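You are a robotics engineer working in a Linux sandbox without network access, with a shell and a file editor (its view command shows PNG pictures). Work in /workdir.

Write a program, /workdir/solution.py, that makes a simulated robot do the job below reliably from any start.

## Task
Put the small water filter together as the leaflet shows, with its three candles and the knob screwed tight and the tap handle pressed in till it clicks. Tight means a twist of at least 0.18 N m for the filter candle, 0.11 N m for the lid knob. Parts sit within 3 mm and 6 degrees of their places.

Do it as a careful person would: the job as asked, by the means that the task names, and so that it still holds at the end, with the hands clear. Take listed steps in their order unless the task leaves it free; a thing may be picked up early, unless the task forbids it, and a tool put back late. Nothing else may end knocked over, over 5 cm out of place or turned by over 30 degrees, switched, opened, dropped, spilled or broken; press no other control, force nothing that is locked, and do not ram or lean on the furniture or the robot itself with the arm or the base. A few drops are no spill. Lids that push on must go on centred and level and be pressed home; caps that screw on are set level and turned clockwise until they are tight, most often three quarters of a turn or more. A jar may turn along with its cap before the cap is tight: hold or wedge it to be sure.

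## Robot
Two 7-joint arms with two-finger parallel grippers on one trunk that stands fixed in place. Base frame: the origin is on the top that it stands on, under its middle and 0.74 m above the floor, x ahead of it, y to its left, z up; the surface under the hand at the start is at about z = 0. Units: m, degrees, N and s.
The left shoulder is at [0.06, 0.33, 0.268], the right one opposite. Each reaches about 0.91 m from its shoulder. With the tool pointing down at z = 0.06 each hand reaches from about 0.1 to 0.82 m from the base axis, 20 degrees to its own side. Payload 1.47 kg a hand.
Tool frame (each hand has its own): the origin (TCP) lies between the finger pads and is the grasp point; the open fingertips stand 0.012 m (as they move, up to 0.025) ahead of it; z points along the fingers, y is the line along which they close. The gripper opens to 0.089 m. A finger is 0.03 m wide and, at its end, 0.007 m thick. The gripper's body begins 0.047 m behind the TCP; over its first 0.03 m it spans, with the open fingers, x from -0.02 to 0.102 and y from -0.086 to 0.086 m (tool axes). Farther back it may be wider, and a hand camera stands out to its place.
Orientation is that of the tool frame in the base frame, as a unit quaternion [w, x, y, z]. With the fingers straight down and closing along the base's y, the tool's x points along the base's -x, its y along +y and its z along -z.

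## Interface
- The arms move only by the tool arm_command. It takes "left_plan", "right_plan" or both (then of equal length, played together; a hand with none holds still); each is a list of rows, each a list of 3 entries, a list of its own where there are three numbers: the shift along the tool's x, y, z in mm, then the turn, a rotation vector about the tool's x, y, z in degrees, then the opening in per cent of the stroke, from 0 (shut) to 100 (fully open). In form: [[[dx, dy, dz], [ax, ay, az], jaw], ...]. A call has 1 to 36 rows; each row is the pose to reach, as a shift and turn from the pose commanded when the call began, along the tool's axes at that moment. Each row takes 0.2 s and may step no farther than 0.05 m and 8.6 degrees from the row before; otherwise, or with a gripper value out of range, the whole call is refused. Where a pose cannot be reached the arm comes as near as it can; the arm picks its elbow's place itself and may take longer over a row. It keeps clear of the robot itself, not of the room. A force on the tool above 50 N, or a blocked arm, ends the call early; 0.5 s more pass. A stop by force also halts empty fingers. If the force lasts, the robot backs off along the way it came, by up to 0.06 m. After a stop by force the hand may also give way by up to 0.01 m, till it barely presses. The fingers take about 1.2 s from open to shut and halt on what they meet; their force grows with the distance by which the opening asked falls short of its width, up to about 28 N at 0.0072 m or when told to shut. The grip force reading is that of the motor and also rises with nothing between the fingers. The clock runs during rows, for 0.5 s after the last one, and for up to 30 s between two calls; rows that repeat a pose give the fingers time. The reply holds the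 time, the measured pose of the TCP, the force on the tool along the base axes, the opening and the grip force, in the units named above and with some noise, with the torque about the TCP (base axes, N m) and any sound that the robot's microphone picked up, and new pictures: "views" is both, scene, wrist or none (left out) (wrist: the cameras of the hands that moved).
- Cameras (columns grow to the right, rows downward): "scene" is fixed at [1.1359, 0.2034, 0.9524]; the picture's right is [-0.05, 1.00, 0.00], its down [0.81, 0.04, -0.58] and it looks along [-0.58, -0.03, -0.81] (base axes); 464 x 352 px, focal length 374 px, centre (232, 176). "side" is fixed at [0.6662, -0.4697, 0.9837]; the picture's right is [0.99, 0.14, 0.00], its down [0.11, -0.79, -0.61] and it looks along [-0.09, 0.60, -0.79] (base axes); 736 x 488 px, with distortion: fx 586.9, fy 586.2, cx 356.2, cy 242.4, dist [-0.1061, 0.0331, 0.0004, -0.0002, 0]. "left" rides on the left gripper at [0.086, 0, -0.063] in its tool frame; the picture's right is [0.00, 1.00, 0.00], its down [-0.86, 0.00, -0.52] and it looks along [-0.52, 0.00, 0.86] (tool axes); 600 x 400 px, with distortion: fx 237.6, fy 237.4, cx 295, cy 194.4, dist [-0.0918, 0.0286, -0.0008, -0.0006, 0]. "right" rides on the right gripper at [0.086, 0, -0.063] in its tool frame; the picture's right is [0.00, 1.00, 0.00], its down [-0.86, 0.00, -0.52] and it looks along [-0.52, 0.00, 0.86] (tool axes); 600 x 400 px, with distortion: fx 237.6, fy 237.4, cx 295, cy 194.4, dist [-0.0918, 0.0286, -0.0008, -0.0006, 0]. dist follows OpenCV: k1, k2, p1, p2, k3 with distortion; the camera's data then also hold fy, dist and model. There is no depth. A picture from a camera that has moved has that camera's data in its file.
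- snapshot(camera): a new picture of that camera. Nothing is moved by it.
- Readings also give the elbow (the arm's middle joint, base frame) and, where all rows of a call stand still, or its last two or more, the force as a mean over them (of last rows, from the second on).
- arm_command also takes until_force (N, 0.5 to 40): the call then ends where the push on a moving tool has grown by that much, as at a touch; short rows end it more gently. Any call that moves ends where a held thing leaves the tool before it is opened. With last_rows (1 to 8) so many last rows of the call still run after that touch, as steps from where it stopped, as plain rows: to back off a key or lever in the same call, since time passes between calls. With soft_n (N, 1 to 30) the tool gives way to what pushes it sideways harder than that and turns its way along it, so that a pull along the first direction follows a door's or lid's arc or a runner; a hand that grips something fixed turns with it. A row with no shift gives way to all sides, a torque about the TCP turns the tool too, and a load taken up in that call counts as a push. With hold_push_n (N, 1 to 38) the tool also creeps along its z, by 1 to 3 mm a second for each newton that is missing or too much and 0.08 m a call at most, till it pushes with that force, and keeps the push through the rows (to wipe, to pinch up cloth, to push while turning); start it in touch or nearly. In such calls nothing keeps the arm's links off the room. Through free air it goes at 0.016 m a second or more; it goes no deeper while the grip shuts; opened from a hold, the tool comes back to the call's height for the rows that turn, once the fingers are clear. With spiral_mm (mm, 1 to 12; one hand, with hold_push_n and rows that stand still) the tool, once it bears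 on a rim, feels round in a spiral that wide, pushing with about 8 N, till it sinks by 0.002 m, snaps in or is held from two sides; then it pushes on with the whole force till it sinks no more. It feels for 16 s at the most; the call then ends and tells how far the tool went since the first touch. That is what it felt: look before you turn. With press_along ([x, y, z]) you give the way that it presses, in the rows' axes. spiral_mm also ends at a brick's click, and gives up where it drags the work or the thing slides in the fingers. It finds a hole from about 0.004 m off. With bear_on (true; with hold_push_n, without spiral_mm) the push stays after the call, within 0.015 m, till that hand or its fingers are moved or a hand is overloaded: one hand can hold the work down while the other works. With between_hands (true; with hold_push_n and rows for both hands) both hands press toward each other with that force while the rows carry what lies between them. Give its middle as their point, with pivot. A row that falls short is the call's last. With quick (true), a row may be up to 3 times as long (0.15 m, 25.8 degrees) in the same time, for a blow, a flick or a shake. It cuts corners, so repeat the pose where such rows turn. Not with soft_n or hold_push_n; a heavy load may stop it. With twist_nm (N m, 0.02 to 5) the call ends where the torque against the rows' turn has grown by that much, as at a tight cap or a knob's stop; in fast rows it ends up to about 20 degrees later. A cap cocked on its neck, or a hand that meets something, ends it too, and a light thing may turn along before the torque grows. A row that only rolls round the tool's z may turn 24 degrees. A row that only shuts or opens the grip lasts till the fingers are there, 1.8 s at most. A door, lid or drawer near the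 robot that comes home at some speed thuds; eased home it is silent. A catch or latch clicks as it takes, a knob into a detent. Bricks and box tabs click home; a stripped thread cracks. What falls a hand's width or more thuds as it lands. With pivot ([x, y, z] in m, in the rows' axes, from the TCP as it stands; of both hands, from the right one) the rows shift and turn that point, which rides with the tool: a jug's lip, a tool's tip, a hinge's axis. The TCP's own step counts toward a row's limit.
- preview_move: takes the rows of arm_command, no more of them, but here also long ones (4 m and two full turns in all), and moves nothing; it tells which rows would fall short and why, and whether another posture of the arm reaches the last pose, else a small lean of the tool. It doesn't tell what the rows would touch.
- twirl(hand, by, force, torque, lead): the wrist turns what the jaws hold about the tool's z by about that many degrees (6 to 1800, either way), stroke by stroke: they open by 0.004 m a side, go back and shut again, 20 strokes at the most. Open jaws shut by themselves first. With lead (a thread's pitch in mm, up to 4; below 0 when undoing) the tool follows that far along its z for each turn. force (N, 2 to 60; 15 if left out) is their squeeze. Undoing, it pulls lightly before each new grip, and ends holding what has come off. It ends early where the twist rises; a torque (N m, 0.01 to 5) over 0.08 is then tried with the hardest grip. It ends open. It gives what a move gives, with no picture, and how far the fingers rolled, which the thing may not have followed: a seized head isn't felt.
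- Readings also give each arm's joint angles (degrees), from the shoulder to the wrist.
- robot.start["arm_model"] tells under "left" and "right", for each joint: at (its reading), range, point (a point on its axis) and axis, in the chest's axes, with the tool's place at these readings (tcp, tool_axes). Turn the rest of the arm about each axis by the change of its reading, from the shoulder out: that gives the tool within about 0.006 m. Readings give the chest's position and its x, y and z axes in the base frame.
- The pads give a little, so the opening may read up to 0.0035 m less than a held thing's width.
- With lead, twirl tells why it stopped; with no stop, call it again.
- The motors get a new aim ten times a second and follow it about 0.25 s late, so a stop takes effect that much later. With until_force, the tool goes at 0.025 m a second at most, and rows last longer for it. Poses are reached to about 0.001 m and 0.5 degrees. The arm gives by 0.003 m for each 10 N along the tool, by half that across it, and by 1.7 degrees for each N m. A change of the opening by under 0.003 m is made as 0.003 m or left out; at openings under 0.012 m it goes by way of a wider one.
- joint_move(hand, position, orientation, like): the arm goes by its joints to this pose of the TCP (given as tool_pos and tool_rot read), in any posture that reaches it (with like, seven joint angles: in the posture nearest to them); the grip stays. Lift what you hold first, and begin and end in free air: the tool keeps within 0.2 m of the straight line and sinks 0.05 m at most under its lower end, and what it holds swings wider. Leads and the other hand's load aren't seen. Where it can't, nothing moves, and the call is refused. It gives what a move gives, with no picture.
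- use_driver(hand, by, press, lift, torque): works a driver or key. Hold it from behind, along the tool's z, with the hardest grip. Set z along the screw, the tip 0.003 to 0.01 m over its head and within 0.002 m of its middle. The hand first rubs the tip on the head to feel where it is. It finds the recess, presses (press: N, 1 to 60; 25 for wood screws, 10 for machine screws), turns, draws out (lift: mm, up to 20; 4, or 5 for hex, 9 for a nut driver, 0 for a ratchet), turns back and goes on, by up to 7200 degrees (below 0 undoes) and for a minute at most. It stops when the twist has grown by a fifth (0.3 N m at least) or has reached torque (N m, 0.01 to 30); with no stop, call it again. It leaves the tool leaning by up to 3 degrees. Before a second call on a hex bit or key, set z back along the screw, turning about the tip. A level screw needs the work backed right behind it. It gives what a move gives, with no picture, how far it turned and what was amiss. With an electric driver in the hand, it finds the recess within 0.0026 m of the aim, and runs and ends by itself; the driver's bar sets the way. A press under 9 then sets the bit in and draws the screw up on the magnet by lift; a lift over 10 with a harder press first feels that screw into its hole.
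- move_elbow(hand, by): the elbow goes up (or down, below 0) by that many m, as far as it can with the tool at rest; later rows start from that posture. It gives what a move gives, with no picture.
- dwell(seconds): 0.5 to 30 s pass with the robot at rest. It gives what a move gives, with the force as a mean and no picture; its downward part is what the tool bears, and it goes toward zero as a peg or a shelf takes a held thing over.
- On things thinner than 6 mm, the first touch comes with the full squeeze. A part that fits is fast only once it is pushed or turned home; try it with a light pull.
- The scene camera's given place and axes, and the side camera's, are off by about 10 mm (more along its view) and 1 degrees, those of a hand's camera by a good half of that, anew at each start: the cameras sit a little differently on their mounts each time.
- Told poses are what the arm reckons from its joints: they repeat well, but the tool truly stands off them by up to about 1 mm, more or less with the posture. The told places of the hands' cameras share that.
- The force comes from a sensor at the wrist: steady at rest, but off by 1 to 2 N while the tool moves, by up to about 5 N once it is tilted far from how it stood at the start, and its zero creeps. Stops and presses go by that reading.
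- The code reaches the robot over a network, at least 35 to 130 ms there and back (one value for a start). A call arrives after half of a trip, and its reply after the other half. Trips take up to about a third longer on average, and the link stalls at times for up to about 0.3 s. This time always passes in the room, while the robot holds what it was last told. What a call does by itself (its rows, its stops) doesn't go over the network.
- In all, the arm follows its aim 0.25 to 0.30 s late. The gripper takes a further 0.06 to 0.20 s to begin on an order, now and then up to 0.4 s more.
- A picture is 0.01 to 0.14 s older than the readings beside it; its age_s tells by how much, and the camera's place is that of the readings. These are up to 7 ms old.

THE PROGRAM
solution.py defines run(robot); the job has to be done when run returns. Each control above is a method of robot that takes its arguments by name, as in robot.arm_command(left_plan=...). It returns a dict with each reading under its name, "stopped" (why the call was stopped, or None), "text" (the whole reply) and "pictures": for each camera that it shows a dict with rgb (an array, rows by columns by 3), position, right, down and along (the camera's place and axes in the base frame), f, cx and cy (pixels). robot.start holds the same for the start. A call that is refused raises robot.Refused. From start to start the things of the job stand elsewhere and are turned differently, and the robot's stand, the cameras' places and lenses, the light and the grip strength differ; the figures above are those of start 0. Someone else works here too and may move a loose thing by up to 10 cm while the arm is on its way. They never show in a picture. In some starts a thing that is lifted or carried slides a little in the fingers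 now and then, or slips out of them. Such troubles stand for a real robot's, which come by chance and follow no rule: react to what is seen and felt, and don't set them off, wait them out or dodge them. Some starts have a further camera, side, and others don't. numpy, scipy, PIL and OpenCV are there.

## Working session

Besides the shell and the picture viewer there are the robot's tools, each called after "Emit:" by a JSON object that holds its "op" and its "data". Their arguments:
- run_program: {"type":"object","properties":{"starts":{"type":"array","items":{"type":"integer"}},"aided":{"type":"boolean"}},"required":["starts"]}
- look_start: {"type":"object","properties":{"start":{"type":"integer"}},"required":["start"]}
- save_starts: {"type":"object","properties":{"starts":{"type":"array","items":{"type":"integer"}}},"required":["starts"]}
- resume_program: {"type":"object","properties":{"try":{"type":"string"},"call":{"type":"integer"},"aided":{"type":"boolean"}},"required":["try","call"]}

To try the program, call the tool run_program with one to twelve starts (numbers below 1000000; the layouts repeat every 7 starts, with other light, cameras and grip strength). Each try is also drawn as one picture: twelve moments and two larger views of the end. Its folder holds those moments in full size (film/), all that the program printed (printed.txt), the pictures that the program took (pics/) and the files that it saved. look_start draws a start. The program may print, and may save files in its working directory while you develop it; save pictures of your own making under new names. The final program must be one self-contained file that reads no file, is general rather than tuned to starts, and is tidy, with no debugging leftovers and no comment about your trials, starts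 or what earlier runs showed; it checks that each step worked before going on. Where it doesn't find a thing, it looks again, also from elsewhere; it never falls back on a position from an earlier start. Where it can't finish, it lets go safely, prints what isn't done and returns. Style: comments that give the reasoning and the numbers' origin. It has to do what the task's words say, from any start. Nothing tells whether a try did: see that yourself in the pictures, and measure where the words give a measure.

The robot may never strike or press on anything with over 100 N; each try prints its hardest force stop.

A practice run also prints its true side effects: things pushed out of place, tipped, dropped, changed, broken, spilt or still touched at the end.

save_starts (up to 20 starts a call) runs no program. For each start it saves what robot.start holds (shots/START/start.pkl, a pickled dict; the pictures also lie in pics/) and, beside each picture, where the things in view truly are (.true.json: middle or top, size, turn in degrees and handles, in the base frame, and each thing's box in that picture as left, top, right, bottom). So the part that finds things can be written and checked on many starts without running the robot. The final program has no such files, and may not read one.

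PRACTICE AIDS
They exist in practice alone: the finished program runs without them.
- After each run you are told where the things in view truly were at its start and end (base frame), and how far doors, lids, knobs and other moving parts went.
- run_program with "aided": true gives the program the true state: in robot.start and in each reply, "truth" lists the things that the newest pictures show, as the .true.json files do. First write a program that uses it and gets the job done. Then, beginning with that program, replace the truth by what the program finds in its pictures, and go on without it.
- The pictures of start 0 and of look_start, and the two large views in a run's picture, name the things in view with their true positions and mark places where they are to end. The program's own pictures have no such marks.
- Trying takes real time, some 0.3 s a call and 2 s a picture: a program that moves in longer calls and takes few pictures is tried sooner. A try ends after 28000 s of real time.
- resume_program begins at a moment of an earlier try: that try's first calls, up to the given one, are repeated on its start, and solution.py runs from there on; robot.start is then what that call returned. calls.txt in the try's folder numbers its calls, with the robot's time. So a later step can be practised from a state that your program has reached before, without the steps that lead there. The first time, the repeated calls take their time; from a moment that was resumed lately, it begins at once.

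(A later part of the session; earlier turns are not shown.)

```bash
cd /workdir; for r in 008 018 024; do echo "=== $r"; sed -n '/^def run/,$p' runs/${r}_start0/solution.py | cut -c1-260; done; grep "^#" runs/008_start0/printed.txt | cut -c1-190 | head -14; echo; grep "^#" runs/011_start0/printed.txt | cut -c1-190 | tail -12; echo;  grep "^#" runs/012_start0/printed.txt | cut -c1-190 | head -10
```

```text
=== 008
def run(robot):
    sh=Shared(robot); L=H(sh,'left'); R=H(sh,'right')
    C=np.array([.4187,.1033]); tap=np.array([.5126,.0327]); ta=-37
    R.home([0.45,-0.25,0.3],0)
    L.grip(.052); L.z(.2); L.goy(P(C-.0705*uv(ta),.2),ta+180,jaw=0); L.z(.15,until_force=4); L.show('rim')
    L.go(hold=3,hold_push_n=15,bear_on=True); L.show('bear')
    R.goy(P(tap-L.off+R.off,.2),ta,jaw=0); R.z(.125); R.show('over'); R.z(.1,until_force=4); R.show('touch')
    for f in (10,15,20,25,30,36):
        R.go(hold=3,hold_push_n=f); R.show('press%d'%f); L.show('  ')
        if R.o.get('sound') or 'click' in R.o['text']: print(R.o['text']); break
    R.z(.2); R.snap('h_done'); R.tr('handle','tank'); R.goy([.45,-.25,.3],0)
    L.z(.2); L.grip(.04)
    L.goy([.55,.3,.2],0)
    L.pick('cart',np.array([.588,.43])+L.off,-60,.097,.04,.2); L.z(.26)
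    L.goy(P(C,.26),-30); L.z(.15); L.z(.09,until_force=5); L.show('cart down'); L.grip(.03); L.z(.22); L.snap('c_done'); L.tr('cart','tank')
    L.pick('plate',np.array([.6181,.2869]),-15.5,.041,.03,.21)
    L.goy(P(C,.21),ta+60-120); L.snap('p_over'); L.z(.185); L.fine(); L.snap('p_low'); L.z(.155,until_force=5); L.show('plate down'); L.grip(.03); L.z(.24); L.snap('p_done'); L.tr('plate','tank')
    for y in (30,-60):
        L.goy(P(C,.23),y); L.snap('p_done%d'%y)
=== 018
def run(robot):
    robot.start.update(robot.dwell(seconds=.5))
    sh=Shared(robot); L=H(sh,'left'); R=H(sh,'right'); L.verbose=False
    L.snap('a'); L.tr('filter candle'); L.show('start')
    spiral(L); L.snap('a'); L.tr('filter candle','plate','tank','seal')
    if L.p[2]>.2525: return
    L.note(L.r.arm_command(left_plan=[[[0,0,-4],[0,0,0],0]],views='none')); L.sync(); L.show('unload')
    st=L.p[:2].copy()
    if not screw(L,st,120,.2502): return
    L.snap('c1'); L.tr('filter candle','plate','tank')
    st=min([np.array(t['centre'][:2])+L.off for t in T(L,'seal')],key=lambda q:np.linalg.norm(q-[.429,.063]))
    L.home([.55,.3,.3],0)
    L.pick('cand2',np.array([.686,.452])+L.off,9,.072,.056,.2)
    L.go([.55,.3,.32]); L.goy(P(st,.32),90); L.z(.245); L.fine(); L.snap('c2_over'); L.tr('filter candle'); L.z(.21,until_force=4); L.show('down'); L.snap('c2_down'); L.tr('filter candle')
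    spiral(L); L.note(L.r.arm_command(left_plan=[[[0,0,-4],[0,0,0],0]],views='none')); L.sync(); L.show('unload'); st=L.p[:2].copy(); L.snap('c2_down'); L.tr('filter candle')
    if L.p[2]>.2265: return
    roll(L,60,dz=.3); L.show('first'); L.grip(.05); L.go(P(st,.2502)); L.go(P(st,.2502),down(90),hold=1); L.grip(0); L.show('hex')
    z=.2502
    for k,d in enumerate([240,240,240,240,20]):
        o=roll(L,d,dz=1.75*d/360,twist_nm=.12); L.show('turn')
        if o['stopped'] or k>=3: break
        z-=.00175*d/360
        L.grip(.04); roll(L,-d); L.go(P(st,z),down(90),hold=1); L.grip(0)
    L.grip(.04); roll(L,-240); L.go(P(st,z-.001),down(90),hold=1); L.grip(0)
    roll(L,1,hold_push_n=15); o=roll(L,90,per=2.5,hold_push_n=15,twist_nm=.1); L.show('slow')
    for i in range(10):
        o=roll(L,2,per=2,hold_push_n=15); L.show('step')
        if L.get('moment')[2]>.28: break
    L.note(L.r.arm_command(left_plan=[[[0,0,-6],[0,0,0],0]],views='none')); L.sync(); L.grip(.04); L.z(.3)
    L.snap('c2'); L.tr('filter candle','plate','tank')
    L.home([.35,.1,.35],0); L.snap('done')
=== 024
def run(robot):
    robot.start.update(robot.dwell(seconds=.5))
    sh=Shared(robot); L=H(sh,'left')
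    o=L.note(L.r.arm_command(left_plan=[[[0,0,0],[0,0,0],0]]*3,views='none',hold_push_n=5)); L.sync(); L.show('spiral'); L.snap('a'); L.tr('knob','filter lid','plate','chamber','strainer')
    o=L.note(L.r.arm_command(left_plan=[[[0,0,0],[0,0,0],0]]*3,views='none',hold_push_n=5)); L.sync(); L.show('push2'); L.snap('a'); L.tr('knob','filter lid')
    if L.p[2]>.328: return
    L.note(L.r.arm_command(left_plan=[[[0,0,-2],[0,0,0],0]],views='none')); L.sync(); L.show('unload')
    st=L.p[:2].copy(); z=L.p[2]
    for k in range(6):
        o=roll(L,240,per=8 if k>2 else 16,hold_push_n=12,twist_nm=.08); L.show('turn'); L.snap('t'); L.tr('knob','filter lid')
        t=[t for t in L.truth if 'filter lid' in t['name']][0]
        if o['stopped'] or abs(t['yaw']+137)>25: break
        z=L.p[2]
        L.note(L.r.arm_command(left_plan=[[[0,0,-6],[0,0,0],0]],views='none')); L.sync(); L.show('unload')
        L.grip(.046); roll(L,-240); L.go(P(st,z),down(120),hold=1); L.grip(0)
    for i in range(12):
        o=roll(L,2,per=2,hold_push_n=20); L.show('step')
        if i%3==2: L.snap('t'); L.tr('knob','filter lid','chamber','strainer')
#6 rim l [362.2 145.7 158.9] y143.0 e [-0.2 -0.   0. ] [ 0.1  0.4 -0.3] F [-0.4, 0.3, 1.0] M [0.0, 0.02, 0.0] o0.0 g 21.8 stopped in row 2 (left hand): UF 
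#7 bear l [362.4 145.6 158.8] y143.0 e [ 0.  -0.1  0. ] [ 0.2  0.3 -0.3] F [-7.3, 3.9, 16.0] M [0.08, 0.17, 0.0] o0.0 g 21.9  
#9 over r [514.6  32.7 125.9] y-37.0 e [0.2 0.8 0.9] [ 0.3  0.1 -0.1] F [0.1, -0.1, 0.4] M [0.01, 0.0, 0.01] o0.0 g 22.4  
#10 touch r [514.7  31.7 107.1] y-37.0 e [ 0.3 -0.2  0. ] [ 0.3 -0.3  0. ] F [0.0, -0.2, 0.6] M [0.01, 0.02, 0.01] o0.0 g 22.9 stopped in row 1 (right hand): UF 
#11 press10 r [515.1  32.2 106.9] y-37.0 e [0.7 0.3 0. ] [ 0.3 -0.5 -0.1] F [-3.4, -3.8, 10.9] M [-0.08, 0.08, 0.0] o0.0 g 21.8  
#11    l [362.5 145.5 158.8] y143.0 e [ 0.1 -0.2  0. ] [ 0.2  0.3 -0.3] F [-7.4, 3.8, 15.7] M [0.09, 0.15, 0.01] o0.0 g 22.3  
#12 press15 r [515.2  32.2 106.8] y-37.0 e [0.8 0.3 0. ] [ 0.3 -0.5  0. ] F [-5.2, -4.2, 15.4] M [-0.11, 0.13, 0.0] o0.0 g 22.2  
#12    l [362.5 145.5 158.8] y143.0 e [ 0.1 -0.2  0. ] [ 0.2  0.3 -0.3] F [-7.2, 3.6, 15.7] M [0.11, 0.15, 0.01] o0.0 g 21.9  
#13 press20 r [516.3  32.2 106. ] y-37.0 e [1.9 0.3 0. ] [ 0.4 -0.6  0. ] F [-6.0, -5.5, 19.2] M [-0.13, 0.18, 0.0] o0.0 g 21.7  
#13    l [362.8 144.9 159.7] y143.0 e [ 0.4 -0.8  0.9] [ 0.1 -0.1 -0.3] F [-4.9, 1.5, 14.3] M [0.03, 0.1, 0.02] o0.0 g 21.7  
#14 press25 r [517.1  32.3 104.8] y-37.0 e [2.7 0.4 0. ] [ 0.4 -0.6  0. ] F [-7.0, -7.0, 23.7] M [-0.18, 0.22, 0.02] o0.0 g 22.7  
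#14    l [364.  144.2 160.9] y143.0 e [ 1.6 -1.5  2.1] [-0.1 -0.4 -0.3] F [-3.6, 0.0, 15.0] M [0.02, 0.07, 0.03] o0.0 g 22.3  
#15 press30 r [517.7  31.8 103.7] y-37.0 e [0. 0. 0.] [ 0.5 -0.8  0.1] F [-8.1, -9.7, 29.0] M [-0.19, 0.27, 0.11] o0.0 g 22.1  {'heard': 'snap'}
#15    l [364.  142.7 161.6] y143.0 e [ 1.6 -3.   2.8] [-0.4 -0.5 -0.3] F [-3.6, -2.5, 15.8] M [-0.02, 0.11, 0.03] o0.0 g 22.3  

#12 plate grip l [617.8 286.8  40.8] y-15.5 e [-0.3 -0.1 -0.2] [ 0.2 -0.   0.1] F [-0.1, 0.2, -0.1] M [0.06, -0.02, 0.04] o14.0 g 28.4  
#21 plate down l [419.5 102.6 168. ] y-97.0 e [ 0.7 -0.6  0. ] [0.  0.2 0.1] F [0.2, 0.0, -1.3] M [-0.02, -0.05, 0.01] o14.0 g 28.0 stopped in row 1 (left hand): UF 
#32 seal0 grip l [596.7 112.9  26.2] y-10.0 e [-0.1  0.1 -0.3] [0.3 0.3 0. ] F [0.2, 0.0, 0.0] M [-0.01, 0.03, 0.01] o29.3 g 2.3  
#41 down l [451.7 117.  181.8] y23.0 e [-0.2 -0.3  0. ] [ 0.4 -0.   0.2] F [-0.3, 0.0, -1.6] M [0.02, -0.02, -0.01] o29.6 g 3.0 stopped in row 1 (left hand): UF 
#53 seal1 grip l [591.9 -22.2  26.7] y-10.0 e [-0.9  0.   0.2] [-0.1  0.   0.2] F [-0.1, -0.1, 0.4] M [0.01, 0.0, 0.01] o26.0 g 21.5  
#54 STOP l [591.5 -22.1  66.4] y-10.0 e [-1.3  0.1  0. ] [-0.1  0.   0.2] F [-0.1, 0.0, -0.3] M [0.0, 0.0, -0.01] o27.6 g 0.0 stopped in row 2 (left hand): the held thing left the tool 
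#64 seal1 grip l [592.6 -20.8  26.3] y-10.0 e [-0.2  0.4 -0.2] [ 0.1 -0.1  0. ] F [0.0, -0.1, -0.1] M [0.02, -0.01, 0.01] o28.3 g 2.4  
#73 STOP l [414.5  66.9 173.3] y-97.0 e [ 0.1 -0.6  0. ] [ 0.   0.  -0.1] F [0.8, 0.4, 2.0] M [0.03, 0.0, -0.01] o28.3 g 2.5 stopped in row 1 (left hand): the held thing left the tool 
#73 down l [414.5  66.9 173.3] y-97.0 e [ 0.1 -0.6  0. ] [ 0.   0.  -0.1] F [0.8, 0.4, 2.0] M [0.03, 0.0, -0.01] o28.3 g 2.5 stopped in row 1 (left hand): the held thing left the tool 
#85 seal2 grip l [653.5   1.3  27.1] y-10.0 e [0.7 0.5 0.6] [ 0.2  0.2 -0.4] F [0.0, -0.1, 0.3] M [0.03, 0.01, 0.01] o27.9 g 2.2  
#94 STOP l [390.1 124.4 181. ] y-37.0 e [ 0.1 -0.5  0. ] [ 0.1 -0.5 -0.4] F [-0.1, 0.0, -1.2] M [0.0, 0.02, 0.0] o28.3 g 3.8 stopped in row 1 (left hand): the held thing left the tool 
#94 down l [390.1 124.4 181. ] y-37.0 e [ 0.1 -0.5  0. ] [ 0.1 -0.5 -0.4] F [-0.1, 0.0, -1.2] M [0.0, 0.02, 0.0] o28.3 g 3.8 stopped in row 1 (left hand): the held thing left the tool 

#7 p l [390.3 124.8 188.6] y-37.0 e [ 0.3 -0.1  0.6] [ 0.2 -0.5  0.2] F [0.2, -0.1, 0.2] M [-0.01, 0.0, 0.0] o16.0 g 0.1  
#8 p l [390.6 124.9 188.2] y-37.0 e [0.6 0.  2.2] [-0.5 -0.2 -0.4] F [0.9, 0.7, 4.3] M [0.01, -0.01, 0.01] o16.0 g 0.5  
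#9 p l [390.9 124.3 187. ] y-37.0 e [ 0.9 -0.6  3. ] [-0.1 -0.1  0.2] F [-0.7, 0.9, 10.3] M [0.03, 0.03, 0.01] o16.0 g 0.3  
#10 p l [391.4 124.2 184.1] y-37.0 e [ 1.4 -0.7  2.1] [-0.1 -0.2  0.2] F [0.8, -0.5, 12.3] M [-0.01, 0.02, 0.02] o16.0 g 0.5  
#11 p l [390.7 124.3 179.9] y-37.0 e [ 0.7 -0.6 -0.1] [ 0.1 -0.  -0.2] F [2.7, -0.7, 11.6] M [-0.01, -0.02, 0.01] o16.0 g 0.3  
#12 p l [390.1 124.7 178.8] y-37.0 e [ 0.1 -0.2  0.8] [-0.  -0.1 -0.3] F [2.4, -2.2, 12.2] M [-0.03, -0.03, 0.01] o16.0 g 0.2  
#13 p l [390.2 124.9 176.8] y-37.0 e [0.2 0.  0.8] [-0.1  0.   0.2] F [1.9, -2.0, 14.2] M [-0.06, -0.03, 0.0] o16.0 g 0.2  
#14 p l [390.  124.8 174.2] y-37.0 e [-0.  -0.1  0.2] [-0.1  0.   0.2] F [1.8, -2.2, 13.9] M [-0.05, -0.04, 0.01] o16.0 g 0.1  
#15 p l [390.2 124.6 171.7] y-37.0 e [ 0.2 -0.3 -0.3] [-0.1  0.   0.2] F [1.5, -1.9, 13.9] M [-0.02, -0.02, 0.0] o16.0 g 0.3  
#16 p l [390.1 124.5 171.6] y-37.0 e [ 0.1 -0.4  1.6] [-0.  -0.1 -0.2] F [-0.3, -0.9, 17.8] M [-0.03, 0.1, 0.08] o16.0 g 0.4  
```

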